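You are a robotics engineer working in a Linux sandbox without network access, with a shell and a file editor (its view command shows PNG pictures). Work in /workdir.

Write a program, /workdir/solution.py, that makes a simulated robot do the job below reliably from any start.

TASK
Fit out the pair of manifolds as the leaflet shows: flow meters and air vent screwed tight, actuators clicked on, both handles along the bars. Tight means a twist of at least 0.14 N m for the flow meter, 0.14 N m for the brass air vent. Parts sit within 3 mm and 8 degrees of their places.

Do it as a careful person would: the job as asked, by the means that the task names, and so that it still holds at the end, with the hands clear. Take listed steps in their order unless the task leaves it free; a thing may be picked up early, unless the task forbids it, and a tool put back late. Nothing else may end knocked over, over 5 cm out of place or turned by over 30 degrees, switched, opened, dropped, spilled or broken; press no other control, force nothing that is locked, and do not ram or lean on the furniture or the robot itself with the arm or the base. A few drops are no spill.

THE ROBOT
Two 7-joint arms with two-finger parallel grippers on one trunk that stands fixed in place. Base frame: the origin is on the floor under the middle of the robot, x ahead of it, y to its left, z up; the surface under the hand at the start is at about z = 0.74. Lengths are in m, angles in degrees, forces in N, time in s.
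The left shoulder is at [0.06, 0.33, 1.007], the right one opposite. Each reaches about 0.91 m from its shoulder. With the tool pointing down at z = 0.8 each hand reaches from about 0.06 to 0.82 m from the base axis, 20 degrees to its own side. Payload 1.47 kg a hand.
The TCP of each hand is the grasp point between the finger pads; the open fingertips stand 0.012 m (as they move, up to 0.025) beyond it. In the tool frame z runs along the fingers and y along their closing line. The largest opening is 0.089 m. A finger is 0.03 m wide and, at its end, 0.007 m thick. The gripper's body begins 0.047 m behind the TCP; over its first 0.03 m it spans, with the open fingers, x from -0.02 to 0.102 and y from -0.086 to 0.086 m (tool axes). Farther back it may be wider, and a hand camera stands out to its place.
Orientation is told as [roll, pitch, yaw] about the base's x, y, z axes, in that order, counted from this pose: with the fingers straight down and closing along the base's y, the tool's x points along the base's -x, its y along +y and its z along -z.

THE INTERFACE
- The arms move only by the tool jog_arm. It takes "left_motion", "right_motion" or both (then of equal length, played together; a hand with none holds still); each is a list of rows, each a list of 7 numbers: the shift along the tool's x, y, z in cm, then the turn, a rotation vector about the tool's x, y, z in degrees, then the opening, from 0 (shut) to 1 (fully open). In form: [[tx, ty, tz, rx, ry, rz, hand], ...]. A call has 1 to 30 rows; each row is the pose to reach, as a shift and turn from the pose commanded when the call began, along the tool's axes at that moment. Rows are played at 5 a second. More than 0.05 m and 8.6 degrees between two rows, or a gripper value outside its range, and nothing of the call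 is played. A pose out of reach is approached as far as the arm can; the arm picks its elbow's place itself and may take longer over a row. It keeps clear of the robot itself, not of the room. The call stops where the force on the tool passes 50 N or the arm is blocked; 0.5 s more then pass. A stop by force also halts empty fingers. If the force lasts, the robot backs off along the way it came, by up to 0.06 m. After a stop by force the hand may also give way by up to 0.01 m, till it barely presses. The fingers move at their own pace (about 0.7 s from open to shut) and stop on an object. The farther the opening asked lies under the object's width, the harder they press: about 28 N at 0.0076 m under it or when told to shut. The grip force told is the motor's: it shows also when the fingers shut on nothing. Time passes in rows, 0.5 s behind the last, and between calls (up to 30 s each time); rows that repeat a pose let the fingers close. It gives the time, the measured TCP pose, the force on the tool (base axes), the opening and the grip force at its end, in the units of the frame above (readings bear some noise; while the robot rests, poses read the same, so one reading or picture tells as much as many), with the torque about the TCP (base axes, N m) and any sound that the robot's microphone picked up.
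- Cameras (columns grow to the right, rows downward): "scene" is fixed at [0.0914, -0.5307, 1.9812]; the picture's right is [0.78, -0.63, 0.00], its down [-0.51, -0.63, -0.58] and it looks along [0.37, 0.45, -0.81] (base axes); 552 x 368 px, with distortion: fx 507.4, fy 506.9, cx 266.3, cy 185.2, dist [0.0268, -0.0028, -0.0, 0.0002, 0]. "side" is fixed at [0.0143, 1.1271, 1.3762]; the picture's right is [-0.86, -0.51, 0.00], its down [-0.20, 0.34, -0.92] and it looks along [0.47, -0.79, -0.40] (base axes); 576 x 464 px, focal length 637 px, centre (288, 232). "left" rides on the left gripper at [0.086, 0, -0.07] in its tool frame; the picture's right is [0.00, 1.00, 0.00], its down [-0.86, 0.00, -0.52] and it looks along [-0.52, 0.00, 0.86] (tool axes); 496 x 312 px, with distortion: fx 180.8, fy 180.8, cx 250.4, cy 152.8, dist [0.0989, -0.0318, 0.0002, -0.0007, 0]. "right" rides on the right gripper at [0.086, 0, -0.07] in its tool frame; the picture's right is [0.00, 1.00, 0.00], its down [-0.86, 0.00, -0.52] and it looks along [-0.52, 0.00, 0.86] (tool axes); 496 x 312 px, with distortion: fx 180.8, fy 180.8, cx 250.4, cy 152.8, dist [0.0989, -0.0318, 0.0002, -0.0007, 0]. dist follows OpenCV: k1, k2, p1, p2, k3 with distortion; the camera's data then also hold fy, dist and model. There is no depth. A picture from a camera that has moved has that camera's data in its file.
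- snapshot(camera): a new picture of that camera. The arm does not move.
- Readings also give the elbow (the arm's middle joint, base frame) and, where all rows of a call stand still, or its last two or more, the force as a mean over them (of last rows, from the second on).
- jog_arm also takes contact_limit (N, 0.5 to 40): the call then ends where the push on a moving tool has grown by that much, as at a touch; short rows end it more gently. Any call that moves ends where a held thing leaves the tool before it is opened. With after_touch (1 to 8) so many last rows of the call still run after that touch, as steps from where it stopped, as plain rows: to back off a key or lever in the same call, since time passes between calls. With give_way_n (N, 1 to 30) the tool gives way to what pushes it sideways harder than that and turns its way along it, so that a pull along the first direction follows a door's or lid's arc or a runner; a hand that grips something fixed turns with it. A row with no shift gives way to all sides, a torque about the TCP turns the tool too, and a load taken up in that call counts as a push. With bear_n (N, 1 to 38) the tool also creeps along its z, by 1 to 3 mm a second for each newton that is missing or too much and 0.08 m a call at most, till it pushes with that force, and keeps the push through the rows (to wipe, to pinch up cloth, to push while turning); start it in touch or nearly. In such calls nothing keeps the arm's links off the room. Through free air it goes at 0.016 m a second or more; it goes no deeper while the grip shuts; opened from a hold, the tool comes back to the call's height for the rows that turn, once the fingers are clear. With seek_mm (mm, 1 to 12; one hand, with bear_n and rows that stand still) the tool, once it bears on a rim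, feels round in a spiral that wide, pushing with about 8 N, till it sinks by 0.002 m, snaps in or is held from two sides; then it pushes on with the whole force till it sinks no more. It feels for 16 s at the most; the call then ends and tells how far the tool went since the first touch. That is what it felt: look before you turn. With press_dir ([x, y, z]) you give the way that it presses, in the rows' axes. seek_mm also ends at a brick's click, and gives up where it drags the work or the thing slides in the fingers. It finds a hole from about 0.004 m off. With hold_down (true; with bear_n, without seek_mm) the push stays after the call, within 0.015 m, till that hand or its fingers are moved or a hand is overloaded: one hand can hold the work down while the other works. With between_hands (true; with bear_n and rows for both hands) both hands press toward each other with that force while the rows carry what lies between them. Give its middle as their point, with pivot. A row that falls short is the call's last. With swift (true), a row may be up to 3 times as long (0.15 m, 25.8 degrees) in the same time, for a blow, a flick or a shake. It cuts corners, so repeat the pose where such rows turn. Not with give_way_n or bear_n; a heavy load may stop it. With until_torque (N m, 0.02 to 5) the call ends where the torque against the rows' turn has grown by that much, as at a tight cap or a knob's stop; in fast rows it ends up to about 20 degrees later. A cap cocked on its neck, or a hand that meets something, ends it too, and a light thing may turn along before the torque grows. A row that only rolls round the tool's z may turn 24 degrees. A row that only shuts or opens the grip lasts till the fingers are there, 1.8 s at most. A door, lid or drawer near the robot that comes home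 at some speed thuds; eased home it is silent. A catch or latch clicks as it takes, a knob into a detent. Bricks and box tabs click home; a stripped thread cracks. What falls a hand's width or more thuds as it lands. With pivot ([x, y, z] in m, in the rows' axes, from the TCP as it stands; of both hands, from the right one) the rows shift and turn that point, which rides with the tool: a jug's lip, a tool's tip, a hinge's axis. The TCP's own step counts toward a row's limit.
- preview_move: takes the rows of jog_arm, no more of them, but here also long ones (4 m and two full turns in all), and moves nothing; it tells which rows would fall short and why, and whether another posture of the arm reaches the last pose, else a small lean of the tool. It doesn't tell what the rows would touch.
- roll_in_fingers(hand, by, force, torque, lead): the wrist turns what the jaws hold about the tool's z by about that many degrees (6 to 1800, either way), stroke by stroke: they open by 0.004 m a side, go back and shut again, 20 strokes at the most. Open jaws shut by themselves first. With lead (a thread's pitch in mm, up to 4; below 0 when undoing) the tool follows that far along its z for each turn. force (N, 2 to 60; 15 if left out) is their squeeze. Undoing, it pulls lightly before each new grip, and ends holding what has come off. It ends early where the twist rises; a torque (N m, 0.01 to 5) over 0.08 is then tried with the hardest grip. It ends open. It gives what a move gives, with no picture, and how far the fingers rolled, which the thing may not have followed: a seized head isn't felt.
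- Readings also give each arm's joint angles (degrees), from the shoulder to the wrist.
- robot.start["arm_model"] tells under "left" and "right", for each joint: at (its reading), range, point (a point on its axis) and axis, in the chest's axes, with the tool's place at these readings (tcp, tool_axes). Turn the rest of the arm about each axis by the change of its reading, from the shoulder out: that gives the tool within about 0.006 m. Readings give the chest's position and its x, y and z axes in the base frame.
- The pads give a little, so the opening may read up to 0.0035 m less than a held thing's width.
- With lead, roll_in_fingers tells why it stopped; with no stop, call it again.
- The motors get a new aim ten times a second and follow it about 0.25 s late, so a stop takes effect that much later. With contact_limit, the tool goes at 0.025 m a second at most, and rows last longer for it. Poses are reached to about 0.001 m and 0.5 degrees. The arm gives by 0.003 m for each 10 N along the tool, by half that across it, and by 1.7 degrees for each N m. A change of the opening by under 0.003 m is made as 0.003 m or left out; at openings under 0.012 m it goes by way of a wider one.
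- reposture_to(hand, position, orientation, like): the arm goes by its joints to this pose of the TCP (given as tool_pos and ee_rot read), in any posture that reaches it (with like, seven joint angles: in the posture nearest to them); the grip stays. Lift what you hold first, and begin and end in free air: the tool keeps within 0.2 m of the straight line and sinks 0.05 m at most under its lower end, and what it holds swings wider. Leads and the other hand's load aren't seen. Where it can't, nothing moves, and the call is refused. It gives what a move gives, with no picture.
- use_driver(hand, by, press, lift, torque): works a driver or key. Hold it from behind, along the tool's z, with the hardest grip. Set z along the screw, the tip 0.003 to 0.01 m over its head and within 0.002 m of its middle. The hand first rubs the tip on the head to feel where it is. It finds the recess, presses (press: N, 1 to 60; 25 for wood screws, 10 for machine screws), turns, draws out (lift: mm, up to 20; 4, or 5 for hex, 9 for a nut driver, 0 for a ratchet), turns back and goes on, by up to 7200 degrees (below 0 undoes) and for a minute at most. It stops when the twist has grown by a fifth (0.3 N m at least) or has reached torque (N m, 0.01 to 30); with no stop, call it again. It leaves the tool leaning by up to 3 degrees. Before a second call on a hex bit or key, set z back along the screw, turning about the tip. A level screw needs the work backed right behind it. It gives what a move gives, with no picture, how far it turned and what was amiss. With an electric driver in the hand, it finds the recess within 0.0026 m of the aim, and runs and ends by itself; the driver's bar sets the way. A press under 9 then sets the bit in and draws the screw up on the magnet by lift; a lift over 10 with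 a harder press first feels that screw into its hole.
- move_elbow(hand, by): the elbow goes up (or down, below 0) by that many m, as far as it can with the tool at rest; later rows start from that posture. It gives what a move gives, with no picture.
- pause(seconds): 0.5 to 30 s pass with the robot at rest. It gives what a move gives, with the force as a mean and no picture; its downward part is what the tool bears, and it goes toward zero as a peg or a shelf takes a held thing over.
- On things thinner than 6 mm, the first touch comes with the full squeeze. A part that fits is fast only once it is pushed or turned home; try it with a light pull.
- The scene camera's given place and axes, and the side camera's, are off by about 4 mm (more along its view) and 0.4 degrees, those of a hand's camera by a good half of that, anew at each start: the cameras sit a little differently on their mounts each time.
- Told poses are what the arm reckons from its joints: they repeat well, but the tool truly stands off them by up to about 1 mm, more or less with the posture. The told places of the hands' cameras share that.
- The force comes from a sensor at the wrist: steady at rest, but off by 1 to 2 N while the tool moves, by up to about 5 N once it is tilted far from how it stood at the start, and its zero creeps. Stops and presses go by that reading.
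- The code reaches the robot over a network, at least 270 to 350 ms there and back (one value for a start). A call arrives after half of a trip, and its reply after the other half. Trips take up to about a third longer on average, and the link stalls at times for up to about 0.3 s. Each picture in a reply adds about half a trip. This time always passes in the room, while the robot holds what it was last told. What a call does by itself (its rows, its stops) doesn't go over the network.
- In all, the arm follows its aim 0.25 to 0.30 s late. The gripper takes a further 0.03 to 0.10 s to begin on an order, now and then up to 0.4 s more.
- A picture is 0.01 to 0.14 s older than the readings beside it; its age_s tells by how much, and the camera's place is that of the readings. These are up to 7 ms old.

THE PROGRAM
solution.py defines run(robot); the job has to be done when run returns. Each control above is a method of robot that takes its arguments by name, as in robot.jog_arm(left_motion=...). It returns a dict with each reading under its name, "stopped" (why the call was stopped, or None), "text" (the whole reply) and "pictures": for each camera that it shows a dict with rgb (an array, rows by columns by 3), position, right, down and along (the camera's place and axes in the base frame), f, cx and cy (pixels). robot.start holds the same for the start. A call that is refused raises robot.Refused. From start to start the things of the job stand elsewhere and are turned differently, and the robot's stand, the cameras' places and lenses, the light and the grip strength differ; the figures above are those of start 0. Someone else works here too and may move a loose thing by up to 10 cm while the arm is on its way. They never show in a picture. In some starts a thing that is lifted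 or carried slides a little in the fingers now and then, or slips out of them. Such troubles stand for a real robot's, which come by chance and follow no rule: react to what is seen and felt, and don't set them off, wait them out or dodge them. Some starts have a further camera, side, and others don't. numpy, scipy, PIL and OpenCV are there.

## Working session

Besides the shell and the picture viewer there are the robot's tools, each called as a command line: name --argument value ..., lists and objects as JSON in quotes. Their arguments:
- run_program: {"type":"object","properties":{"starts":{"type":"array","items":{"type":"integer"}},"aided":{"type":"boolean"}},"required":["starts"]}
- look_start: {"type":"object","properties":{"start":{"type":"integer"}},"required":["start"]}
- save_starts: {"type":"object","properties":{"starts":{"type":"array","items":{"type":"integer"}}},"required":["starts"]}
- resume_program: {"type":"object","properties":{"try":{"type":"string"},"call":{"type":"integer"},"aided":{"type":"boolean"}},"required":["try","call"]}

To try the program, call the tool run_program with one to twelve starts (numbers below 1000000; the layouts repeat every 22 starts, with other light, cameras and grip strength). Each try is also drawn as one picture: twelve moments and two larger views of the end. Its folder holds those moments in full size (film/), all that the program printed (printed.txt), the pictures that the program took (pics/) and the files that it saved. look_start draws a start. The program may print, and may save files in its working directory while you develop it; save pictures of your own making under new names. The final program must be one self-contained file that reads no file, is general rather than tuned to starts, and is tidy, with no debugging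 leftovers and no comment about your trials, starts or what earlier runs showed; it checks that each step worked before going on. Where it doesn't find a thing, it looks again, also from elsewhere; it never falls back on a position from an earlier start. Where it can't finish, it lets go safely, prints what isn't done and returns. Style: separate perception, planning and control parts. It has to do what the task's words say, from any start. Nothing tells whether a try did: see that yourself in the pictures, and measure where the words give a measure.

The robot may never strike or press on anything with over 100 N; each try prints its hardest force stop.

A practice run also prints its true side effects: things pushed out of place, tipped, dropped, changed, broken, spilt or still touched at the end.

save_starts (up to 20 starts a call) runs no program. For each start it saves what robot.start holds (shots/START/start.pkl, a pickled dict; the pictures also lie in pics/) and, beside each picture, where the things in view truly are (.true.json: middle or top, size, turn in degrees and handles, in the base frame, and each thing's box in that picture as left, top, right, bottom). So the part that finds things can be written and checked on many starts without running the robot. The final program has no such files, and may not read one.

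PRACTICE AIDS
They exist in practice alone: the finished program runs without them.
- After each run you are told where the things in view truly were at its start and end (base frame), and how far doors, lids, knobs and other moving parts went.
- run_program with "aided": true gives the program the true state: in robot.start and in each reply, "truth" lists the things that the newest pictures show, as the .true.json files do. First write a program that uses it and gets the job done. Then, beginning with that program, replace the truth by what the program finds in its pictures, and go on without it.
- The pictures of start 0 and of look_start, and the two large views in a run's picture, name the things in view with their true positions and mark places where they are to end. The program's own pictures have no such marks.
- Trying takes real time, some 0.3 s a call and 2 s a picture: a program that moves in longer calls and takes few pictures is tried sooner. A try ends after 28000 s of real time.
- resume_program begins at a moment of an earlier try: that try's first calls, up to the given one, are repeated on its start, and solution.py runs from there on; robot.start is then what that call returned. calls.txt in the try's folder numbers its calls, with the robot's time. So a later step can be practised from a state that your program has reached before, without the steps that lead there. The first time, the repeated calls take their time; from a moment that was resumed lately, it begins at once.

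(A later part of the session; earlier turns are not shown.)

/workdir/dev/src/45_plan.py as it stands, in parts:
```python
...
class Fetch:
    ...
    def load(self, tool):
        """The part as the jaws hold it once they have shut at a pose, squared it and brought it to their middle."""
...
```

```bash
cd /workdir; cat dev/src/20_view.py dev/src/25_manifold.py dev/src/30_sketch.py
```

```text
# ======================================================================
# Perception
# ======================================================================

WORK_AREA = np.array([[0.30, -0.62], [1.00, 0.72]])
SIGHT = 0.42
HAND_MARGIN = 2 * MM


@dataclass
class Calibration:
    """What has been learnt about one hand's camera.

    mount corrects its told place: a shift along its own axes, then a rotation
    vector in degrees. table is the colour in which it shows the table.
    """
    mount: np.ndarray = field(default_factory=lambda: np.zeros(6))
    table: np.ndarray = None


def ramp(values, low, high):
    return np.clip((values - low) / (high - low), 0, 1)


def colour_maps(image, table):
    """For each colour, how well each pixel fits it, from 0 to 1."""
    tones = np.log(cv2.GaussianBlur(image, (0, 0), 0.6) / table.astype(np.float32) + 0.06)
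    red, blue, light = tones[..., 0] - tones[..., 1], tones[..., 2] - tones[..., 1], tones.mean(-1)
    warm = red - blue
    grey = ramp(warm, 0.45, 0.3) * ramp(warm, -0.25, -0.12)
    return {"red": ramp(red, 0.3, 0.6) * ramp(red + blue, -0.05, 0.15),
            "blue": ramp(warm, -0.06, -0.26) * ramp(blue, 0.03, 0.13),
            "brass": ramp(blue, -0.44, -0.6) * ramp(red + blue, 0.0, -0.2),
            "wood": ramp(blue, -0.15, -0.25) * ramp(blue, -0.6, -0.46) * ramp(red, 0.42, 0.32),
            "pale": grey * np.maximum(ramp(warm, 0.02, 0.08) * ramp(light, -1.0, -0.6), ramp(light, 0.15, 0.4)),
            "dark": ramp(light, -0.3, -0.7) * ramp(warm, 0.72, 0.52) * ramp(warm, -0.15, 0.0),
            "table": ramp(np.abs(warm), 0.16, 0.07) * ramp(light, 0.5, 0.3)}


@lru_cache(maxsize=4)
def pixel_rays(shape, focal, centre, lens):
    """The ray of every pixel in the camera's axes, scaled to a depth of 1."""
    matrix = np.array([[focal[0], 0, centre[0]], [0, focal[1], centre[1]], [0, 0, 1]])
    pixels = np.indices(shape)[::-1].transpose(1, 2, 0).reshape(-1, 1, 2).astype(float)
    flat = cv2.undistortPointsIter(pixels, matrix, np.array(lens), None, None, (3, 20, 1e-6))
    return np.dstack([flat.reshape(*shape, 2), np.ones(shape)]).astype(np.float32)


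class View:
    """One picture of a hand's camera, with the pose of that hand."""

    def __init__(self, picture, opening, calibration):
        self.image = picture["rgb"].astype(np.float32)
        self.told = Pose(np.array(picture["position"], float), squared([picture[k] for k in ("right", "down", "along")]))
        self.focal = np.array([picture["f"], picture.get("fy", picture["f"])])
        self.centre = np.array([picture["cx"], picture["cy"]])
        self.lens = np.array(picture.get("dist", np.zeros(5)), float)
        self.tool, self.calibration = self.told @ CAMERA.inverse(), calibration
        self.hand = Body([*finger_solids(opening), PALM], self.tool)

    @cached_property
    def colours(self):
        return colour_maps(self.image, self.calibration.table)

    def camera(self, mount=None):
        mount = self.calibration.mount if mount is None else mount
        return self.told @ Pose(mount[:3], turn_about(mount[3:]))

    @property
    def eye(self):
        return self.camera().at

    def project(self, points, mount=None):
        local = self.camera(mount).local(points)
        depth = np.maximum(local[..., 2], 1e-4)
        x, y = local[..., 0] / depth, local[..., 1] / depth
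        k1, k2, p1, p2, k3 = self.lens
        r2 = np.minimum(x * x + y * y, 2.8)
        gain = 1 + r2 * (k1 + r2 * (k2 + r2 * k3))
        warped = np.stack([x * gain + 2 * p1 * x * y + p2 * (r2 + 2 * x * x),
                           y * gain + p1 * (r2 + 2 * y * y) + 2 * p2 * x * y], -1)
        return warped * self.focal + self.centre

    def rays(self):
        local = pixel_rays(self.image.shape[:2], tuple(self.focal), tuple(self.centre), tuple(self.lens))
        return local @ self.camera().axes.T.astype(np.float32)

    def inside(self, pixels, margin=2):
        rows, columns = self.image.shape[:2]
        return ((pixels >= margin) & (pixels <= np.array([columns, rows]) - 1 - margin)).all(-1)

    def sees(self, points, others=()):
        """Which points lie in the picture, hidden by neither the hand nor the other bodies."""
        seen = self.inside(self.project(points))
        for body in (self.hand, *others):
            seen &= ~body.hides(self.eye, points, 1 * MM)
        return seen

    def pixel_size(self, point):
        return float(np.linalg.norm(point - self.eye) / self.focal[0])


def sample(image, pixels, method=cv2.INTER_CUBIC):
    """Interpolated values of an image at an array of pixels."""
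    flat = pixels.reshape(-1, 2).astype(np.float32)
    padded = np.vstack([flat, np.zeros((256 - len(flat) % 256, 2), np.float32)]).reshape(-1, 256, 2)
    values = cv2.remap(image, padded[..., 0], padded[..., 1], method, borderMode=cv2.BORDER_REPLICATE)
    return values.reshape(-1, *image.shape[2:])[:len(flat)].reshape(*pixels.shape[:-1], *image.shape[2:])


@dataclass
class Edges:
    """Outline points of a body and where a picture shows an edge across each."""
    view: View
    points: np.ndarray
    normals: np.ndarray
    found: np.ndarray
    weights: np.ndarray

    def misses(self, pose, mount=None):
        """Distances in pixels between the outline at this pose and the edges."""
        return ((self.view.project(pose.apply(self.points), mount) - self.found) * self.normals).sum(1)


CONTRAST = np.array([[0.33, 0.5, 0.17], [0.9, -0.9, 0.0], [0.45, 0.45, -0.9]], np.float32).T


def find_edges(view, body, reach, others=()):
    """Look for the strongest edge within reach pixels of each visible outline point."""
    step = max(1.2 * MM, 2.5 * view.pixel_size(body.pose.at))
    points, tangents = body.outline(view.eye, step)
    seen = view.sees(body.pose.apply(points), others)
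    points, tangents = points[seen], tangents[seen]
    pixels = view.project(body.pose.apply(points))
    along = view.project(body.pose.apply(points + 1e-4 * tangents)) - pixels
    along /= np.linalg.norm(along, axis=1, keepdims=True) + 1e-12
    normals = along[:, ::-1] * [1, -1]
    if not len(points):
        return Edges(view, points, normals, pixels, np.zeros(0))
    offsets = np.arange(-reach - 0.75, reach + 0.76, 0.25)
    line = pixels[:, None] + offsets[:, None] * normals[:, None]
    profile = np.mean([sample(view.image, line + shift * along[:, None]) for shift in (-0.8, 0, 0.8)], 0) @ CONTRAST
    slope = np.linalg.norm(profile[:, 4:] - profile[:, :-4], axis=2)
    offsets = offsets[2:-2]
    peaks = np.where((slope[:, 1:-1] >= slope[:, :-2]) & (slope[:, 1:-1] >= slope[:, 2:]), slope[:, 1:-1], 0)
    best = (peaks * np.exp(-0.5 * (offsets[1:-1] / reach) ** 2)).argmax(1)
    row = np.arange(len(best))
    before, top, after = (slope[row, best + k] for k in range(3))
    offset = offsets[best + 1] + 0.125 * np.clip((after - before) / (2 * top - before - after + 1e-6), -1, 1)
    weights = np.clip((peaks[row, best] - 3) / 12, 0, 1)
    return Edges(view, points, normals, pixels + offset[:, None] * normals, weights)


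def soften(misses, scale=0.5):
    """Residuals whose squares grow only slowly for outliers."""
    return np.sign(misses) * np.sqrt(np.log1p((misses / scale) ** 2))


def refine(views, body, frame, slack, others=(), reaches=(3, 2, 1.5)):
    """Move a body until its outlines lie on the views' edges.

    slack is the doubt in its pose: millimetres along and degrees about the
    axes of frame. Returns the pose and the share of the outline points that fit.
    """
    def posed(values):
        change = values * slack
        return body.pose.spun(turn_about(frame.axes @ change[3:]), frame.at).moved(frame.axes @ change[:3] * MM)

    values = np.zeros(6)
    for reach in reaches:
        found = [find_edges(view, Body(body.solids, posed(values)), reach, others) for view in views]
        values = least_squares(
            lambda v: np.concatenate([0.7 * e.weights * soften(e.misses(posed(v)), reach / 3) for e in found] + [v]),
            values, max_nfev=8).x
    pose = posed(values)
    fits = np.concatenate([(np.abs(e.misses(pose)) < 0.8) & (e.weights > 0.2) for e in found])
    return pose, fits.sum() / max(len(fits), 10)



MOUNT_UNITS = np.array([MM, MM, MM, 1, 1, 1])


def table_colour(views):
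    """The commonest colour of the work area, which is the table's."""
    points = np.stack(np.meshgrid(*np.linspace(*WORK_AREA, 90).T, [TABLE_Z]), -1).reshape(-1, 3)
    colours = np.vstack([sample(view.image, view.project(points[view.sees(points)])) for view in views])
    tones = np.log(np.maximum(colours, 1))
    centre = np.median(tones, axis=0)
    for _ in range(5):
        off = tones - centre
        near = (np.abs(off.mean(1)) < 0.3) & (np.ptp(off, axis=1) < 0.2)
        centre = np.median(tones[near], axis=0) if near.any() else centre
    return np.exp(centre)


def manifold_marks():
    """Groups of points on the manifold: their colour, height, places and weight."""
    def around(x, ys, radius):
        return np.vstack([[x, y] + circle(radius, 0, radius)[:, :2] for y in ys])

    gaps = (60, 0, -60, -120)
    return [("brass", PORT_TOP, around(FLOW_X, (*CIRCUIT_YS, VENT_Y), 11), 1.0),
            ("brass", SEAT_TOP, around(RETURN_X, CIRCUIT_YS, 7), 1.0),
            ("pale", BAR_TOPS[FLOW_X], around(FLOW_X, gaps, 6), 0.5),
            ("pale", BAR_TOPS[RETURN_X], around(RETURN_X, gaps, 6), 0.5),
            ("red", BAR_TOPS[FLOW_X] + 3, around(FLOW_X, [111], 4), 0.5),
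            ("blue", BAR_TOPS[RETURN_X] + 3, around(RETURN_X, [111], 4), 0.5)]


def spot_manifold(view):
    """The pose at which the manifold's colours fit a view best, and how well, from 0 to 1."""
    step, margin = 3 * MM, 85
    xs, ys = (np.arange(low - margin * step, high + margin * step, step) for low, high in ((0.45, 0.85), (-0.3, 0.3)))
    grid = np.stack(np.meshgrid(xs, ys, indexing="ij"), -1)
    marks, maps = manifold_marks(), []
    for colour, height, _, _ in marks:
        pixels = view.project(np.dstack([grid, np.full(grid.shape[:2], TABLE_Z + height * MM)]))
        maps.append(cv2.blur(sample(view.colours[colour], pixels) * view.inside(pixels), (3, 3)))
    best = (-1.0, None)
    for yaw in np.arange(-30, 30.1, 1.5):
        score = 0
        for (_, _, places, weight), evidence in zip(marks, maps):
            for i, j in np.round(places * MM @ turn("z", yaw)[:2, :2].T / step).astype(int):
                score = score + weight / len(places) * evidence[margin + i:i - margin, margin + j:j - margin]
        i, j = np.unravel_index(score.argmax(), score.shape)
        if score[i, j] > best[0]:
            best = (score[i, j], Pose.upright(xs[margin + i], ys[margin + j], TABLE_Z, yaw))
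    return best[1], best[0] / sum(mark[3] for mark in marks)


def shifted(pose, change):
    """A pose after a shift in millimetres and a turn about the vertical."""
    return Pose(pose.at + change[:3] * MM, turn("z", change[3]) @ pose.axes)


def calibrate(views, pose):
    """Fit the manifold's pose and the cameras' mounts together to its outlines in several views.

    Returns the pose and the share of the outline points that found their edge.
    """
    calibrations = list({id(view.calibration): view.calibration for view in views}.values())
    slot = {id(calibration): 3 + 6 * k for k, calibration in enumerate(calibrations)}
    spread = np.tile([3, 3, 3, 0.3, 0.3, 0.3], len(calibrations))
    start, values = pose, np.r_[0, 0, 0, np.concatenate([c.mount / MOUNT_UNITS for c in calibrations])]

    def misses(values, edges):
        at = slot[id(edges.view.calibration)]
        return edges.misses(shifted(start, np.insert(values[:3], 2, 0)), values[at:at + 6] * MOUNT_UNITS)

    for reach in (7, 6, 5, 4, 3, 2.5, 2, 1.5):
        found = [find_edges(view, Body(MANIFOLD, pose), reach) for view in views]
        values = least_squares(
            lambda v: np.concatenate([0.2 * e.weights * soften(misses(v, e), reach / 3) for e in found] + [v[3:] / spread]),
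            values, max_nfev=6).x
        pose = shifted(start, np.insert(values[:3], 2, 0))
        for calibration in calibrations:
            calibration.mount = values[slot[id(calibration)]:][:6] * MOUNT_UNITS
    return pose, float(np.concatenate([(np.abs(misses(values, e)) < 0.8) * (e.weights > 0.2) for e in found]).mean())


@dataclass
class Match:
    """How a body at a pose bears out in a picture.

    gain is the area, in square millimetres, that it explains better than the
    known things do, and novelty that area's share of the whole. Of its pieces
    in its own colour, shown is the share that nothing hides and agreement the
    share that has the colour. spill is how much of that colour lies round it.
    """
    pose: Pose
    gain: float = 0.0
    novelty: float = 0.0
    shown: float = 0.0
    agreement: float = 0.0
    spill: float = 0.0


def widen(image, pixels):
    return cv2.dilate(image.astype(np.float32), np.ones((2 * pixels + 1, 2 * pixels + 1)))


class Sketch:
    """What a view ought to show: for each pixel, the nearest known surface and how well its colour fits."""

    def __init__(self, view, bodies):
        self.view, self.eye, self.rays = view, view.eye, view.rays()
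        self.depth = (TABLE_Z - self.eye[2]) / np.minimum(self.rays[..., 2], -1e-3)
        ground = self.eye[:2] + self.rays[..., :2] * self.depth[..., None]
        in_area = ((ground > WORK_AREA[0]) & (ground < WORK_AREA[1])).all(-1)
        self.fit = np.where(in_area, view.colours["table"], 1).astype(np.float32)
        for body in bodies:
            self.add(body)
        self.add(view.hand, HAND_MARGIN, coloured=False)

    def cast(self, body, grow=0.0):
        """The window round a body, and in it the depth and the number of the solid seen."""
        corners, size = body.corners(), np.array(self.depth.shape[::-1])
        ahead = self.view.camera().local(corners)[:, 2] > 0.005
        low, high = np.zeros(2, int), size * ahead.any()
        if ahead.all():
            pixels = self.view.project(corners)
            margin = 4 + 0.05 * np.ptp(pixels, axis=0).max()
            low, high = (np.clip(limit, 0, size).astype(int) for limit in (pixels.min(0) - margin, pixels.max(0) + margin))
        window = np.s_[low[1]:high[1], low[0]:high[0]]
        rays = self.rays[window]
        hits = body.hits(self.eye, rays.reshape(-1, 3), grow).reshape(len(body.solids), *rays.shape[:2])
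        return window, hits.min(0), hits.argmin(0)

    def add(self, body, grow=0.0, coloured=True):
        for piece in body.pieces():
            window, depth, _ = self.cast(piece, grow)
            nearer, colour = depth < self.depth[window], piece.solids[0].colour
            self.depth[window][nearer] = depth[nearer]
            self.fit[window][nearer] = self.view.colours[colour][window][nearer] if colour and coloured else 1

    def on_level(self, pixel, z):
        """Where a pixel's ray meets the level z."""
        ray = sample(self.rays, np.array([pixel]))[0]
        return self.eye + ray * (z - self.eye[2]) / min(ray[2], -1e-3)

    def judge(self, kind, pose):
        middle, colours = pose.apply(kind.mark), self.view.colours
        window, depth, number = self.cast(Body(kind.solids, pose))
        covered, shown = np.isfinite(depth), depth < self.depth[window]
        if not shown.any():
            return Match(pose)
        evidence, counted, own = np.zeros(depth.shape), np.zeros_like(shown), np.zeros_like(shown)
        for k, solid in enumerate(kind.solids):
            if solid.colour:
                mask = covered & (number == k)
                evidence[mask] = colours[solid.colour][window][mask]
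                counted |= mask & shown
                own |= mask & (solid.colour == kind.colour)
        profit = (1.3 * evidence - self.fit[window] - 0.3)[counted]
        halo = widen(covered, 4) > widen(covered, 1)
        framed = self.view.inside(self.view.project(pose.apply(kind.points))).mean()
        return Match(pose, gain=profit.sum() * (self.view.pixel_size(middle) / MM) ** 2,
                     novelty=profit.sum() / max(counted.sum(), 1),
                     shown=framed * (own & shown).sum() / max(own.sum(), 1),
                     agreement=widen(colours[kind.colour][window], 1)[own & shown].sum() / max((own & shown).sum(), 1),
                     spill=(colours[kind.colour] * (self.fit < 1))[window][halo].sum() / max(halo.sum(), 1))

    def slide(self, kind, pose, reach):
        """The pose, within reach of this one and on its level, at which a part explains most."""
        middle = pose.apply(kind.mark)
        (rows, columns), depth, number = self.cast(Body(kind.solids, pose))
        if not np.isfinite(depth).any():
            return pose
        pad = int(np.ceil(reach / self.view.pixel_size(middle)))
        window = np.s_[max(rows.start - pad, 0):rows.stop + pad, max(columns.start - pad, 0):columns.stop + pad]
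        free = self.depth[window] > np.median(depth[np.isfinite(depth)]) - 15 * MM
        gains = 0
        for k, solid in enumerate(kind.solids):
            if solid.colour:
                profit = (1.3 * self.view.colours[solid.colour][window] - self.fit[window] - 0.3) * free
                template = np.isfinite(depth) & (number == k)
                gains = gains + cv2.matchTemplate(profit.astype(np.float32), template.astype(np.float32), cv2.TM_CCORR)
        row, column = np.unravel_index(gains.argmax(), gains.shape)
        shift = np.array([window[1].start + column - columns.start, window[0].start + row - rows.start])
        return pose.moved(self.on_level(self.view.project(middle) + shift, middle[2]) - middle)

    def blobs(self, colour):
        """The middles of the patches of a colour that nothing known explains, the largest first."""
        mask = ((self.view.colours[colour] > 0.5) & (self.fit < 0.5)).astype(np.uint8)
        mask = cv2.morphologyEx(mask, cv2.MORPH_OPEN, np.ones((2, 2), np.uint8))
        _, _, stats, middles = cv2.connectedComponentsWithStats(mask)
        depths = sample(self.depth.astype(np.float32), middles[1:], cv2.INTER_NEAREST)
        areas = stats[1:, cv2.CC_STAT_AREA] * (depths / self.view.focal[0] / MM) ** 2
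        return [middles[1 + k] for k in np.argsort(-areas)[:10] if areas[k] > 60 and stats[1 + k, cv2.CC_STAT_AREA] > 10]


def spot_rack(view, bodies):
    """The pose of the wooden rack, if the view shows the whole of it."""
    sketch, level = Sketch(view, bodies), TABLE_Z + RACK_TOP * MM
    low = sketch.eye[2] + sketch.rays[..., 2] * sketch.depth < TABLE_Z + MM
    mask = (low & (view.colours["wood"] > 0.5) & (sketch.fit < 0.5)).astype(np.uint8)
    count, labels, stats, _ = cv2.connectedComponentsWithStats(cv2.morphologyEx(mask, cv2.MORPH_OPEN, np.ones((5, 5))))
    for label in 1 + np.argsort(-stats[1:, cv2.CC_STAT_AREA])[:3]:
        rays = sketch.rays[labels == label]
        places = sketch.eye[:2] + rays[:, :2] * (level - sketch.eye[2]) / rays[:, 2:]
        (x, y), size, yaw = cv2.minAreaRect((places / MM).astype(np.float32))
        if np.abs(np.sort(size)[::-1] - 2 * RACK[0].half[:2] / MM).max() < 25:
            pose = Pose.upright(x * MM, y * MM, TABLE_Z, yaw + 90 * (size[1] > size[0]))
            return refine([view], Body(RACK, pose), pose, (8, 8, 0.1, 0.01, 0.01, 4), bodies, (5, 4, 3, 2))[0]
    return None
```

```bash
cd /workdir; cat dev/src/35_scene.py dev/src/38_closeups.py; cat dev/spy.py dev/plain.py dev/lib.py dev/build.py dev/brief.py dev/sh.sh dev/ed.py
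```

```text
@dataclass(eq=False)
class Part:
    """A part and its pose. range is how near the camera was that last measured it."""
    kind: Kind
    pose: Pose
    range: float = np.inf
    seen: int = 0

    @property
    def body(self):
        return Body(self.kind.solids, self.pose)

    @property
    def middle(self):
        return self.pose.apply(self.kind.mark)

    @property
    def rest(self):
        return min(self.kind.rests, key=lambda rest: abs(rest.tilt - self.pose.tilt))

    @property
    def ground(self):
        return self.rest.ground(self.pose)


class Scene:
    """All that is known of where things are."""

    def __init__(self, manifold):
        self.manifold, self.rack = manifold, None
        self.loose, self.fitted = [], []
        self.looks = 0

    def furniture(self):
        bodies = [Body(MANIFOLD, self.manifold), Body(LEAFLET_STAND, self.manifold)]
        return bodies + ([Body(RACK, self.rack)] if self.rack else [])

    def bodies(self, *without):
        return self.furniture() + [part.body for part in self.fitted + self.loose if part not in without]

    def missing(self, kind):
        return kind.count - sum(part.kind is kind for part in self.fitted + self.loose)

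    def supports(self):
        """The level tops that a part can rest on besides the table."""
        board, shelf = Body(MANIFOLD[:1], self.manifold), Body(LEAFLET_STAND[:1], self.manifold)
        return [board, shelf] + ([Body(RACK, self.rack)] if self.rack else [])

    def levels(self, place):
        """The heights at which a thing can rest at a place."""
        levels = [TABLE_Z]
        for support in self.supports():
            low, high = support.corners()[:, 2].min(), support.corners()[:, 2].max()
            if support.distance(np.array([place[0], place[1], high])) < MM:
                levels = levels * int(low > TABLE_Z + 0.02) + [high]
        return levels

    def update(self, view):
        """Check the loose parts against a view, drop those that are gone and add those that are new."""
        self.looks += 1
        if self.rack is None:
            self.rack = spot_rack(view, self.furniture())
        sketch = Sketch(view, self.furniture() + [part.body for part in self.fitted])
        for part in sorted(self.loose, key=lambda part: np.linalg.norm(part.middle - view.eye)):
            if self.follow(part, sketch):
                sketch.add(part.body)
            else:
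                self.loose.remove(part)
        for colour in ("blue", "red", "dark", "brass") * 2:
            for pixel in sketch.blobs(colour):
                self.discover(sketch, colour, pixel)

    def follow(self, part, sketch):
        """Measure a known part anew where the view allows it. False if the view shows that it is gone."""
        reach = np.linalg.norm(part.middle - sketch.eye)
        match = sketch.judge(part.kind, part.pose)
        if reach > SIGHT or match.shown < 0.6:
            return True
        slid = sketch.judge(part.kind, sketch.slide(part.kind, part.pose, 8 * MM))
        if np.linalg.norm(slid.pose.at - part.pose.at) > 3 * MM and slid.novelty > match.novelty + 0.15:
            match, part.range = slid, np.inf
        if match.agreement < 0.4 or match.novelty < 0.05:
            return False
        part.seen = self.looks
        if reach < 1.15 * part.range and match.shown > 0.8:
            _, rival = self.explain(sketch, part.kind.colour, sketch.view.project(part.middle))
            if rival.gain > 1.25 * match.gain and rival.novelty > match.novelty and rival.shown > 0.7:
                return False
            self.measure(part, match.pose, sketch.view)
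        return True

    def measure(self, part, pose, view):
        """Refine the place and the turn of a resting part. Returns the share of its outline that fits."""
        slack = (4, 4, 0.1, 0.1, 0.1, 8 if part.kind.period == 180 or pose.tilt > 10 else 0.1)
        frame = Pose(pose.apply(part.kind.mark))
        part.pose, share = refine([view], Body(part.kind.solids, pose), frame, slack, self.bodies(part))
        part.range = np.linalg.norm(part.middle - view.eye)
        if part.kind.period == 360 and pose.tilt < 60:
            part.pose = read_dial(view, part)
        return share

    def explain(self, sketch, colour, pixel):
        """The kind of standing part, and its match, that best explains a colour at a pixel."""
        options = [(kind, match) for kind in KINDS if kind.colour == colour for match in self.standing(sketch, kind, pixel)]
        return max(options, key=lambda option: option[1].gain, default=(None, Match(ORIGIN)))

    def discover(self, sketch, colour, pixel):
        """Add the standing part that makes a patch of colour, if one does."""
        kind, match = self.explain(sketch, colour, pixel)
        if match.shown < 0.7 or match.agreement < 0.45 or match.novelty < 0.12 or match.spill > 0.25:
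            return
        part = Part(kind, match.pose, seen=self.looks)
        if self.measure(part, match.pose, sketch.view) < 0.45:
            return
        if self.missing(kind) <= 0:
            unseen = [other for other in self.loose if other.kind is kind and other.seen < self.looks]
            if not unseen:
                return
            self.loose.remove(min(unseen, key=lambda other: np.linalg.norm(other.pose.at - part.pose.at)))
        self.loose.append(part)
        sketch.add(part.body)

    def standing(self, sketch, kind, pixel):
        """The ways in which a part may stand on the table or in the rack so as to show at a pixel."""
        options = [(TABLE_Z, 0.0)] + [(TABLE_Z + RACK_TOP * MM, RACK_HOLE * MM)] * kind.racked
        for level, sunk in options:
            middle = sketch.on_level(pixel, level - sunk + kind.mark[2])
            if np.linalg.norm(middle - sketch.eye) > SIGHT:
                continue
            for yaw in range(0, 180, 15) if kind.period == 180 else (0,):
                pose = Pose.upright(middle[0], middle[1], level - sunk, self.manifold.yaw + yaw)
                pose = sketch.slide(kind, sketch.slide(kind, pose, 20 * MM), 5 * MM)
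                if np.isclose(self.levels(pose.at), level, atol=2 * MM).any():
                    yield sketch.judge(kind, pose)


def read_dial(view, part):
    """A thermometer's pose, turned about its axis so that x points to the top of its dial."""
    angles = np.arange(0, 360, 3)
    spokes = np.array([turn("z", angle)[:, 0] for angle in angles])[:, None] * np.arange(3, 10)[:, None] * MM
    shades = sample(view.image, view.project(part.pose.apply(spokes + [0, 0, 27.6 * MM]))).mean(1)
    other = 0 if part.kind.colour == "blue" else 2
    darkness = -cv2.GaussianBlur(np.tile(shades[:, [1, other]].mean(1), 3)[None], (0, 0), 1.5)[0, len(angles):-len(angles)]
    return part.pose @ Pose.upright(0, 0, 0, angles[darkness.argmax()] - NEEDLE)



def sight_standing(view, part, others):
    """The pose of a part that stands between the fingers."""
    slack = (2, 2, 0.1, 0.3, 0.3, 4 if part.kind.period == 180 else 0.01)
    pose, share = refine([view], part.body, Pose(part.middle), slack, others, (4, 3, 2, 1.5))
    return pose if share > 0.4 else part.pose


def sight_held(view, load, others, doubt):
    """A held part's pose in the tool frame. doubt is how many millimetres it may have slid down."""
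    def fit(drop):
        pose = (view.tool @ load.pose).raised(-drop * MM)
        frame = Pose(pose.apply([0, 0, np.mean(load.kind.band)]), turn("z", swing_and_heading(view.tool.axes)[1]))
        slack = (0.7, 0.5, min(doubt, 2), 0.01, 1, 0.01)
        return refine([view], Body(load.kind.solids, pose), frame, slack, others, (3, 2, 1.5))

    drops = np.arange(0, 2 * doubt, 2.5)
    _, (pose, share) = max(((drop, fit(drop)) for drop in drops), key=lambda pair: pair[1][1] - 0.005 * pair[0])
    return view.tool.inverse() @ pose if share > 0.4 else load.pose


def sight_slot(view, scene, slot, *carried):
    """The manifold's pose as the outlines round one slot show it."""
    near = [s for s in MANIFOLD if np.linalg.norm(s.pose.at[:2] - slot.place.at[:2]) < 75 * MM and s.edges]
    hiding = [Body([s for s in MANIFOLD if s not in near], scene.manifold), *scene.bodies()[1:], *carried]
    frame = scene.manifold @ slot.place
    pose, share = refine([view], Body(near, scene.manifold), frame, (1, 1, 0.1, 0.01, 0.01, 0.1), hiding)
    return pose if share > 0.3 else scene.manifold


def sight_fitted(view, part, others):
    """How far a part stands above the pose at which it is expected; None if it is not there."""
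    match = Sketch(view, others).judge(part.kind, part.pose)
    if match.shown > 0.3 and match.agreement < 0.3:
        return None
    slack = (0.3, 0.3, 4, 0.01, 0.01, 0.01)
    pose, _ = refine([view], part.body, Pose(part.middle), slack, others, (6, 4, 3, 2, 1.5))
    return pose.at[2] - part.pose.at[2]
_S = {'n': RESUME['n'] if RESUME else 0, 't': 0, 'truth': [], 'depth': 0, 'job': None, 'real': _time.time()}
_log = open('log.txt', 'w', buffering=1); _rec = open('rec.pkl', 'wb')
def _say(*a): print(' ' * _S['depth'] + ' '.join(str(x) for x in a), file=_log)
def _mm(v, d=1): return '[' + ' '.join(f'{x*1000:.{d}f}' for x in np.ravel(v)) + ']'
def _att(p):
    s, h = swing_and_heading(p.axes); return f'h{h:.0f} l{np.linalg.norm(s):.0f}'
_call = Link.call
def _spy_call(self, control, **kw):
    try: r = _call(self, control, **kw)
    except Mishap as e: _say('REFUSED', control, e); raise
    _S['n'] += 1; _S['t'] = self.readings['time']
    if control == 'snapshot':
        _S['truth'] = r.get('truth', []); _say(f"#{_S['n']} snapshot {kw['camera']}"); return r
    h = kw.get('hand') or ('left' if 'left_motion' in kw else 'right'); L = self.readings
    rows = kw.get(h + '_motion', [])
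    ex = [l for l in r['text'].split('\n') if not l.startswith(('left_', 'right_', 'chest', 'time', 'stops so far')) and 'joints allow' not in l]
    ex = ' | '.join(ex).split('; the commanded')[0].replace('the force on the tool changed by as much as was asked', 'TOUCH').replace('the torque grew by the amount asked', 'TORQUE')
    T = Pose(np.array(L[h + '_tool_pos']), Rotation.from_euler('xyz', L[h + '_ee_rot'], degrees=True).as_matrix() @ TOOL_DOWN)
    _say(f"#{_S['n']} t{L['time']:.0f} {h[0]} {control[:3]}{len(rows)}", *[f'{k[:3]}={v}' for k, v in kw.items() if k in ('contact_limit', 'until_torque')], _mm(T.at), _att(T),
         'F', L[h + '_ft_force'], 'Tz', L[h + '_wrist_torque'][2], f"o{L[h + '_opening']*1000:.1f}", ex[:200])
    if 'heard' in ex and 'snap' not in ex: print('HEARD', _S['n'], ex[:80])
    return r
Link.call = _spy_call
_vinit = View.__init__
def _spy_view(self, picture, opening, calibration):
    _vinit(self, picture, opening, calibration)
    self._pic = {k: v for k, v in picture.items() if k != 'rgb'}; self._opening = opening
View.__init__ = _spy_view
_look = Arm.look
def _spy_look(self):
    v = _look(self); v._file = f"{_S['n']:03d}_{self.hand}.png"; return v
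Arm.look = _spy_look
_TN = {'lock ring': 'red lock ring', 'actuator': 'valve actuator', 'red handle': 'red butterfly handle', 'blue handle': 'blue butterfly handle'}
def _true(kind, pose):
    ts = [t for t in _S['truth'] if t['name'] == _TN.get(kind.name, kind.name)]
    if not ts: return ''
    mid = pose.apply([0, 0, kind.points[:, 2].max() / 2])
    t = min(ts, key=lambda t: np.linalg.norm(t['centre'] - mid))
    return f"true-est {_mm([*(t['centre'] - mid)[:2], t['foot_top_z'][0] - pose.apply(kind.points)[:, 2].min()])} tilt {t['tilt']}/{pose.tilt:.1f} yaw {t['yaw']:.0f}/{pose.yaw:.0f}"
_refine = refine
def refine(*a, **k):
    r = _refine(*a, **k); _S['share'] = r[1]; return r
def _record(name, describe, owner=None):
    f = getattr(owner, name) if owner else globals()[name]
    def g(*a, **k):
        before = plain(a); t = _time.process_time(); r = f(*a, **k)
        _pk.dump((name, _S['n'], before, plain(r), _S['truth']), _rec); _rec.flush()
        _say('*', name, describe(r, *a), f'({_time.process_time() - t:.1f}s)')
        return r
    if owner: setattr(owner, name, g)
    else: globals()[name] = g
def _d(a, b): return f'd{_mm(b.at - a.at, 2)} r{np.round(turn_vector(b.axes @ a.axes.T), 1)}'
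_record('sight_standing', lambda r, v, p, o: f"{p.kind.name} {_d(p.pose, r) if r else None} sh{_S['share']:.2f} {_true(p.kind, r or p.pose)}")
_record('sight_held', lambda r, v, l, o, d: f"{l.kind.name} {_d(v.tool @ l.pose, v.tool @ r) if r else None} sh{_S['share']:.2f} {_true(l.kind, v.tool @ (r or l.pose))}")
_record('sight_slot', lambda r, v, s, sl, *c: f"{_d(s.manifold @ sl.place, r @ sl.place)} sh{_S['share']:.2f}")
_record('sight_fitted', lambda r, v, p, o: f"{r if r is None else round(r*1000,1)} sh{_S['share']:.2f} {_true(p.kind, p.pose)}")
_record('calibrate', lambda r, V, p: f"{_mm(r[0].at)} yaw {r[0].yaw:.2f} sh{r[1]:.2f} mount {np.round(V[-1].calibration.mount / MOUNT_UNITS, 2)}")
_record('update', lambda r, s, v: f"missing { {k.name: s.missing(k) for k in KINDS if s.missing(k)} } rack {s.rack and _mm(s.rack.at, 0)}", Scene)
def _trace(owner, name, describe=lambda *a: '', result=None):
    f = getattr(owner, name)
    def g(self, *a, **k):
        if not result: _say('>', name, describe(*a))
        _S['depth'] += 1; t = _time.process_time()
        try: r = f(self, *a, **k)
        except Mishap as e: _say('!', name, e); raise
        finally: _S['depth'] -= 1
        if result: _say('*', name, result(r), f'({_time.process_time() - t:.1f}s)')
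        return r
    setattr(owner, name, g)
for _n in ('take', 'seat', 'insert', 'screw', 'click', 'park'): _trace(Job, _n)
_trace(Arm, 'snug')
_trace(Arm, 'lower', result=lambda r: f'{r*1000:.1f}')
_trace(Planner, 'fetch', result=lambda f: f"{f.hand} {f.part.kind.name} {_mm(f.part.pose.at)} tilt{f.part.pose.tilt:.0f} lean{f.grip.lean} spin{f.grip.spin} rise{f.grip.rise*1000:.0f} shift{f.grip.shift*1000:.0f} back{f.back*1000:.0f}")
_trace(Planner, 'stance', result=lambda r: f"{r[0]} {_att(r[1])} sweep{r[2]}")
_fill = Job.fill
def _spy_fill(self, slot):
    _say(f"===== {slot.name} n{_S['n']} t{_S['t']:.0f} real{_time.time() - _S['real']:.0f}")
    st = {'n': _S['n'], 'scene': plain(self.scene), 'busy': self.busy,
          'slots': [(s.done, self.scene.fitted.index(s.part) if s.part else None) for s in self.slots],
          'arms': {h: (a.calibration.mount, a.calibration.table, a.width, plain(a.load)) for h, a in self.arms.items()}}
    _pk.dump(st, open(f"state_{_S['n']}.pkl", 'wb'))
    return _fill(self, slot)
Job.fill = _spy_fill
if RESUME:
    def _restore(self):
        self.scene = unplain(RESUME['scene']); self.busy = RESUME['busy']
        for s, (done, k) in zip(self.slots, RESUME['slots']): s.done, s.part = done, None if k is None else self.scene.fitted[k]
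        for h, (m, t, w, l) in RESUME['arms'].items():
            a = self.arms[h]; a.calibration.mount, a.calibration.table, a.width, a.load = m, t, w, unplain(l)
        self.slots = [s for s in self.slots if not s.done]
        self.planner = Planner(self.scene, {h: a.reach for h, a in self.arms.items()})
    Job.find_manifold = _restore
    _linit = Link.__init__
    def _spy_linit(self, robot):
        _linit(self, robot); self.readings.setdefault('arm_model', {h: {'point': [[0.06, s * 0.33, 0]]} for h, s in (('left', 1), ('right', -1))})
        if 'left_tool_pos' not in self.readings: self.readings.update(robot.pause(seconds=0.5)); _S['n'] += 1
    Link.__init__ = _spy_linit
if ONLY:
    _leaflet = leaflet
    _work = Job.work
    def _spy_work(self):
        fm = self.find_manifold
        def g(): fm(); self.slots = [s for s in self.slots if any(o in s.name for o in ONLY)]
        self.find_manifold = g; return _work(self)
    Job.work = _spy_work
_run = run
def run(robot):
    try: _run(robot)
    finally: print(f"calls {_S['n']} sim {_S['t']:.0f} s real {_time.time() - _S['real']:.0f} s cpu {_time.process_time():.0f} s")


# ---------------------------------------------------------------- dev only
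import pickle as _pk, time as _time, os as _os
def plain(x):
    if isinstance(x, Pose): return ('~pose', x.at, x.axes)
    if isinstance(x, Kind): return ('~kind', x.name)
    if isinstance(x, Part): return ('~part', x.kind.name, plain(x.pose), x.range, x.seen)
    if isinstance(x, Slot): return ('~slot', x.name)
    if isinstance(x, View): return ('~view', x._pic, x._file, x._opening, x.calibration.mount.copy(), x.calibration.table)
    if isinstance(x, Scene): return ('~scene', plain(x.manifold), plain(x.rack), plain(x.loose), plain(x.fitted), x.looks)
    if isinstance(x, Body):
        for n, s in _SOLIDS().items():
            if x.solids is s: return ('~body', n, plain(x.pose))
        return None
    if isinstance(x, (list, tuple)): return [plain(y) for y in x]
    if isinstance(x, dict): return {k: plain(y) for k, y in x.items()}
    return x
def _SOLIDS(): return {'M': MANIFOLD, 'L': LEAFLET_STAND, 'R': RACK, **{k.name: k.solids for k in KINDS}}
@lru_cache(maxsize=None)
def _pictures(folder):
    import glob, json
    return {(tuple(j['position']), j.get('age_s')): f[:-4] + 'png' for f in glob.glob(folder + '/pics/*.json') if 'true' not in f for j in [json.load(open(f))]}
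def _picture_file(folder, pic): return _pictures(folder)[(tuple(float(p) for p in pic['position']), pic.get('age_s'))]
def unplain(x, folder=''):
    u = lambda y: unplain(y, folder)
    K = {k.name: k for k in KINDS}
    if isinstance(x, tuple):
        t = x[0]
        if t == '~pose': return Pose(x[1], x[2])
        if t == '~kind': return K[x[1]]
        if t == '~part': return Part(K[x[1]], u(x[2]), x[3], x[4])
        if t == '~slot': return [s for s in leaflet() if s.name == x[1]][0]
        if t == '~body': return Body(_SOLIDS()[x[1]], u(x[2]))
        if t == '~scene':
            s = Scene(u(x[1])); s.rack, s.loose, s.fitted, s.looks = u(x[2]), u(x[3]), u(x[4]), x[5]; return s
        if t == '~view':
            v = View({**x[1], 'rgb': cv2.imread(_picture_file(folder, x[1]))[..., ::-1]}, x[3], Calibration(x[4], x[5])); v._file = x[2]; return v
    if isinstance(x, list): return [u(y) for y in x]
    if isinstance(x, dict): return {k: u(y) for k, y in x.items()}
    return x
import sys,pickle,glob,time,os
exec(''.join(open(f).read() for f in sorted(glob.glob('/workdir/dev/src/*.py'))))
def tool_of(r,h): return Pose(np.array(r[h+'_tool_pos']),Rotation.from_euler('xyz',r[h+'_ee_rot'],degrees=True).as_matrix()@TOOL_DOWN)
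def survey(start):
    data,o=pickle.load(open(glob.glob(f'/workdir/runs/01[23]_start{start}/survey.pkl')[0],'rb'))
    C={'left':Calibration(),'right':Calibration()}
    V={'left':[],'right':[]}; truth={}
    for h,p,r in data:
        V[h].append(View(p,0.0887,C[h]))
        for t in r['truth']: truth[(t['name'],tuple(t['centre']))]=t
    for h in V: C[h].table=table_colour(V[h][:1])
    f=f'/tmp/cal{start}.pkl'; M=None
    if os.path.exists(f):
        at,ax,C['left'].mount,C['right'].mount=pickle.load(open(f,'rb')); M=Pose(at,ax)
    return V,list(truth.values()),M
def draw(v,bodies,sc=3,all_edges=False,col=(0,255,0)):
    im=cv2.resize((255*(v.image/255)**0.75).astype(np.uint8)[...,::-1],None,fx=sc,fy=sc,interpolation=cv2.INTER_CUBIC)
    for b in bodies:
        if all_edges:
            import copy
            S=[copy.copy(s) for s in b.solids]
            for s in S: s.edges='tsb' if isinstance(s,Tube) else 'a'
            b=Body(S,b.pose)
        p,_=b.outline(v.eye,max(0.001,2*v.pixel_size(b.pose.at))); p=b.pose.apply(p); p=p[v.inside(v.project(p))]
        for q in (v.project(p)+0.5)*sc-0.5: cv2.circle(im,(int(round(q[0])),int(round(q[1]))),1,col,-1)
    return im
KN=lambda:{'red lock ring':RING,'flow meter':FLOW_METER,'valve actuator':ACTUATOR,'red thermometer':RED_THERMOMETER,'blue thermometer':BLUE_THERMOMETER,'red butterfly handle':RED_HANDLE,'blue butterfly handle':BLUE_HANDLE}
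def true_parts(T):
    K=KN()
    P=[(K[t['name']],Pose.upright(*t['centre'][:2],t['foot_top_z'][0],t['yaw'])) for t in T if t['name'] in K]
    b=np.array([t['centre'] for t in T if t['name']=='blue thermometer'][0]); r=np.array([t['centre'] for t in T if t['name']=='red thermometer'][0])
    fm=np.mean([t['centre'] for t in T if t['name']=='flow meter'],0)
    RP=Pose.upright(*((b+r)/2)[:2],TABLE_Z,bearing((b+r)/2-fm))
    P.append((VENT,RP@Pose.upright(0.07,0,0.0105)))
    return P,RP@Pose.upright(-0.035,0,0)
def crop(v,point,half,bodies=(),size=300,all_edges=False):
    c=v.project(point); r=half/v.pixel_size(point); sc=size/(2*r)
    A=np.array([[sc,0,size/2-sc*c[0]],[0,sc,size/2-sc*c[1]]])
    im=cv2.warpAffine((255*(v.image/255)**0.75).astype(np.uint8)[...,::-1],A,(size,size),flags=cv2.INTER_CUBIC)
    import copy
    for b in bodies:
        if all_edges:
            S=[copy.copy(s) for s in b.solids]
            for s in S: s.edges=('tsbi' if s.bore else 'tsb') if isinstance(s,Tube) else 'a'
            b=Body(S,b.pose)
        p,_=b.outline(v.eye,0.002); p=b.pose.apply(p)
        for q in v.project(p)*sc+A[:,2]: cv2.circle(im,(int(round(q[0])),int(round(q[1]))),1,(0,255,0),-1)
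    return im
def sheet(ims,cols,name='v/a.png'):
    ims=list(ims)
    while len(ims)%cols: ims.append(np.zeros_like(ims[0]))
    cv2.imwrite(name,np.vstack([np.hstack(ims[i:i+cols]) for i in range(0,len(ims),cols)]))
exec(open('/workdir/dev/plain.py').read())
def records(folder,names=None):
    folder=f'/workdir/runs/{folder}'
    with open(folder+'/rec.pkl','rb') as f:
        while True:
            try: name,n,args,res,truth=pickle.load(f)
            except (EOFError,pickle.UnpicklingError): return
            if names is None or name in names: yield name,n,unplain(args,folder),unplain(res,folder),truth
"""build.py final | dev [state.pkl] [only=a,b] [extra=file]"""
import sys,glob,base64
src=''.join(open(f).read() for f in sorted(glob.glob('/workdir/dev/src/*.py')))
if sys.argv[1]!='final':
    st=[a for a in sys.argv[2:] if a.endswith('.pkl')]; only=[a[5:].split(',') for a in sys.argv[2:] if a.startswith('only=')]
    src+=open('/workdir/dev/plain.py').read()
    src+='import base64\nRESUME = '+(f'_pk.loads(base64.b64decode({base64.b64encode(open(st[0],"rb").read())!r}))' if st else 'None')+f'\nONLY = {only[0] if only else None}\n'
    src+=open('/workdir/dev/spy.py').read()
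    for a in sys.argv[2:]:
        if a.startswith('extra='): src+=open(a[6:]).read()
open('/workdir/solution.py','w').write(src); compile(src,'solution.py','exec'); print(len(src.split('\n')),'lines')
import sys,re
for run in sys.argv[1:]:
    print('##',run); line=''
    for l in open(f'/workdir/runs/{run}/log.txt'):
        s=l.strip()
        if s.startswith('====='):
            print(line); m=re.match(r'===== (.*) n(\d+) t(\d+)',s); n=m[1].split(); line=f'{n[0][0]}{n[1][0]}{n[-1][-1] if n[-1].isdigit() else ""} n{m[2]}:'
        elif s.startswith('* fetch'):
            m=re.search(r'fetch (.).* lean(\S+) spin(\S+) rise(\S+) shift(\S+) back(\S+)',s); f=f' {m[1]}{m[2]}/{m[3]}'+'b'*(m[6]!='0')
            if not line.endswith(f): line+=f
        elif s.startswith('* sight_held'):
            m=re.search(r'd\[(\S+) (\S+) (\S+)\] r\[(.*?)\] sh(\S+)(?: true-est \[(\S+) (\S+) (\S+)\] tilt (\S+))?',s)
            line+=' H(%.1f %.1f %.1f s%s)'%(float(m[1]),float(m[2]),float(m[3]),m[5][2:])+(f'e[{m[6]} {m[7]} {m[8]} t{m[9]}]' if m[6] else '') if m else ' H(None)'
        elif s.startswith('* lower'): line+=' '+s.split()[2]
        elif s.startswith('* sight_fitted'): line+=' fit='+s.split()[2]
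        elif s.startswith('> snug'): line+=' snug'
        elif 'snap' in s and 'snapshot' not in s: line+=' SNAP'+re.search(r'F \[.*, (\S+)\]',s)[1]
        elif s.startswith('! ') and not l.startswith('  '): line+=' !'+s[2:60]
    print(line)
S () 
{ 
    awk -v a="$2" -v b="$3" '{ if (match($0,/#[0-9]+/)) n=substr($0,RSTART+1,RLENGTH-1)+0; if (n>=a && n<=b) print }' runs/$1/log.txt | cut -c1-${4:-170} | sed 's/stopped in row \([0-9]*\) ([a-z]* hand):/r\1/'
}
D='/workdir/dev/src/'
def sub(f,a,b):
    s=open(D+f).read(); assert s.count(a)==1,(f,s.count(a),a); open(D+f,'w').write(s.replace(a,b))
def between(f,a,b,new):
    s=open(D+f).read(); assert s.count(a)==1,(f,s.count(a),a); i=s.index(a); j=s.index(b,i) if b else len(s); open(D+f,'w').write(s[:i]+new+s[j:])
```

View /workdir/start0/pics/000_scene.png

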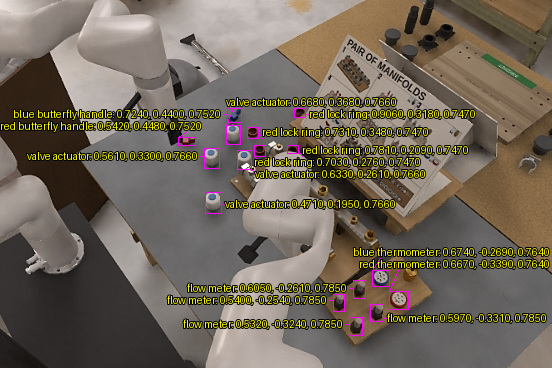

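```bash
cd /workdir; export OMP_NUM_THREADS=1; (timeout 550 python /tmp/p1.py "[23,24,26]" > /tmp/o1.txt 2>&1 &) ; timeout 550 python /tmp/p1.py "[25,42,27]" > /tmp/o2.txt 2>&1; sleep 5; cat /tmp/o1.txt /tmp/o2.txt; python - <<'E'
import pickle,numpy as np
st=pickle.load(open('/workdir/shots/0/start.pkl','rb'))
print(st['arm_model']['left'])
E
```

```text
23 19s f1:r30/l10x105 f2:r20/l20x105 f3:r20/r30x105 f4:r10/r20x105 at:r20/r10x105 l4:l20 l3:l20+7 l2:l40b l1:l50b(gap4.8) UNSOUND[-135  -78   86   98 -102  -93  126] a4:l0 a3:l0 a2:l0 a1:l-7.5s4 br:r0 rr:r10 be:l0+7 re:l0+7
24 16s f1:r30/l10x105 f2:r20/l20x105 f3:r20/r30x105 f4:r10/r20x105 at:r0/r10x105 l4:l20 l3:l20 l2:l30b UNSOUND[ -11   82  -23   17 -103  -62  103] l1:l55b UNSOUND[ 163  -43 -145   80 -206  -64  201] a4:l0 a3:l0 a2:l0 a1:l0 br:r0 rr:r0 be:l10+7 re:l0+7
26 16s f1:l20/l10x105 f2:r20/l20x105 f3:r20/r30x105 f4:r10/r20x105 at:r0/r10x105 l4:l20 l3:l20 l2:l20+7 l1:l40b a4:l0 a3:l0 a2:l0 a1:l0 br:r0 rr:r0 be:l10+7 re:l0+7
25 17s f1:l20/l10x105 f2:r20/l20x105 f3:r20/r30x105 f4:r10/r20x105 at:r0/r10x105 l4:l20 l3:l20 l2:l20 l1:l50b UNSOUND[-189  -41  215   84  155  -63 -164] a4:l0 a3:l0 a2:l0 a1:l0 br:r0 rr:r0 be:l0+7 re:l0+7
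42 22s f1:l10/l10x105 f2:r20/l20x105 f3:r20/r30x105 f4:r10/r20x105 at:r0/r10x105 l4:l20 l3:l20+7 l2:l40 FAIL lock ring 1 a4:l0 a3:l0 a2:l0 a1:l0 br:r0 rr:r0 be:l0+7 re:l0+7
27 14s f1:l20/l0x105 f2:r20/l0x105 f3:r10/r20x105 f4:r0/r10x105 at:r0/r0x105 l4:l10 l3:l0 l2:l0 l1:l-5+7s4 a4:l0 a3:l0 a2:l0 a1:l0 br:r0 rr:r0 be:l20+7 re:l0+7
{'at': [84.68, -41.27, -44.97, 115.44, -27.98, 95.67, -135.15], 'range': [[-175.0, 175.0], [-116.0, 118.0], [-175.0, 175.0], [-3.0, 181.0], [-175.0, 175.0], [-95.0, 178.0], [-175.0, 175.0]], 'point': [[0.06, 0.33, 0.0], [0.06, 0.33, 0.0], [0.0421, 0.5224, 0.2202], [0.0816, 0.4981, 0.2447], [0.3443, 0.2885, 0.3466], [0.3443, 0.2885, 0.3466], [0.3983, 0.235, 0.2496]], 'axis': [[0.0, 0.0, -1.0], [0.9957, 0.0928, 0.0], [0.0612, -0.6568, -0.7516], [0.6551, 0.5946, -0.4662], [-0.7063, 0.701, -0.0986], [0.7044, 0.7098, 0.0007], [-0.0004, -0.0007, 1.0]], 'slides': [False, False, False, False, False, False, False], 'tcp': [0.3983, 0.2352, 0.0998], 'tool_axes': [[-1.0, -0.0012, -0.0004], [-0.0012, 1.0, 0.0007], [0.0004, 0.0007, -1.0]]}
```

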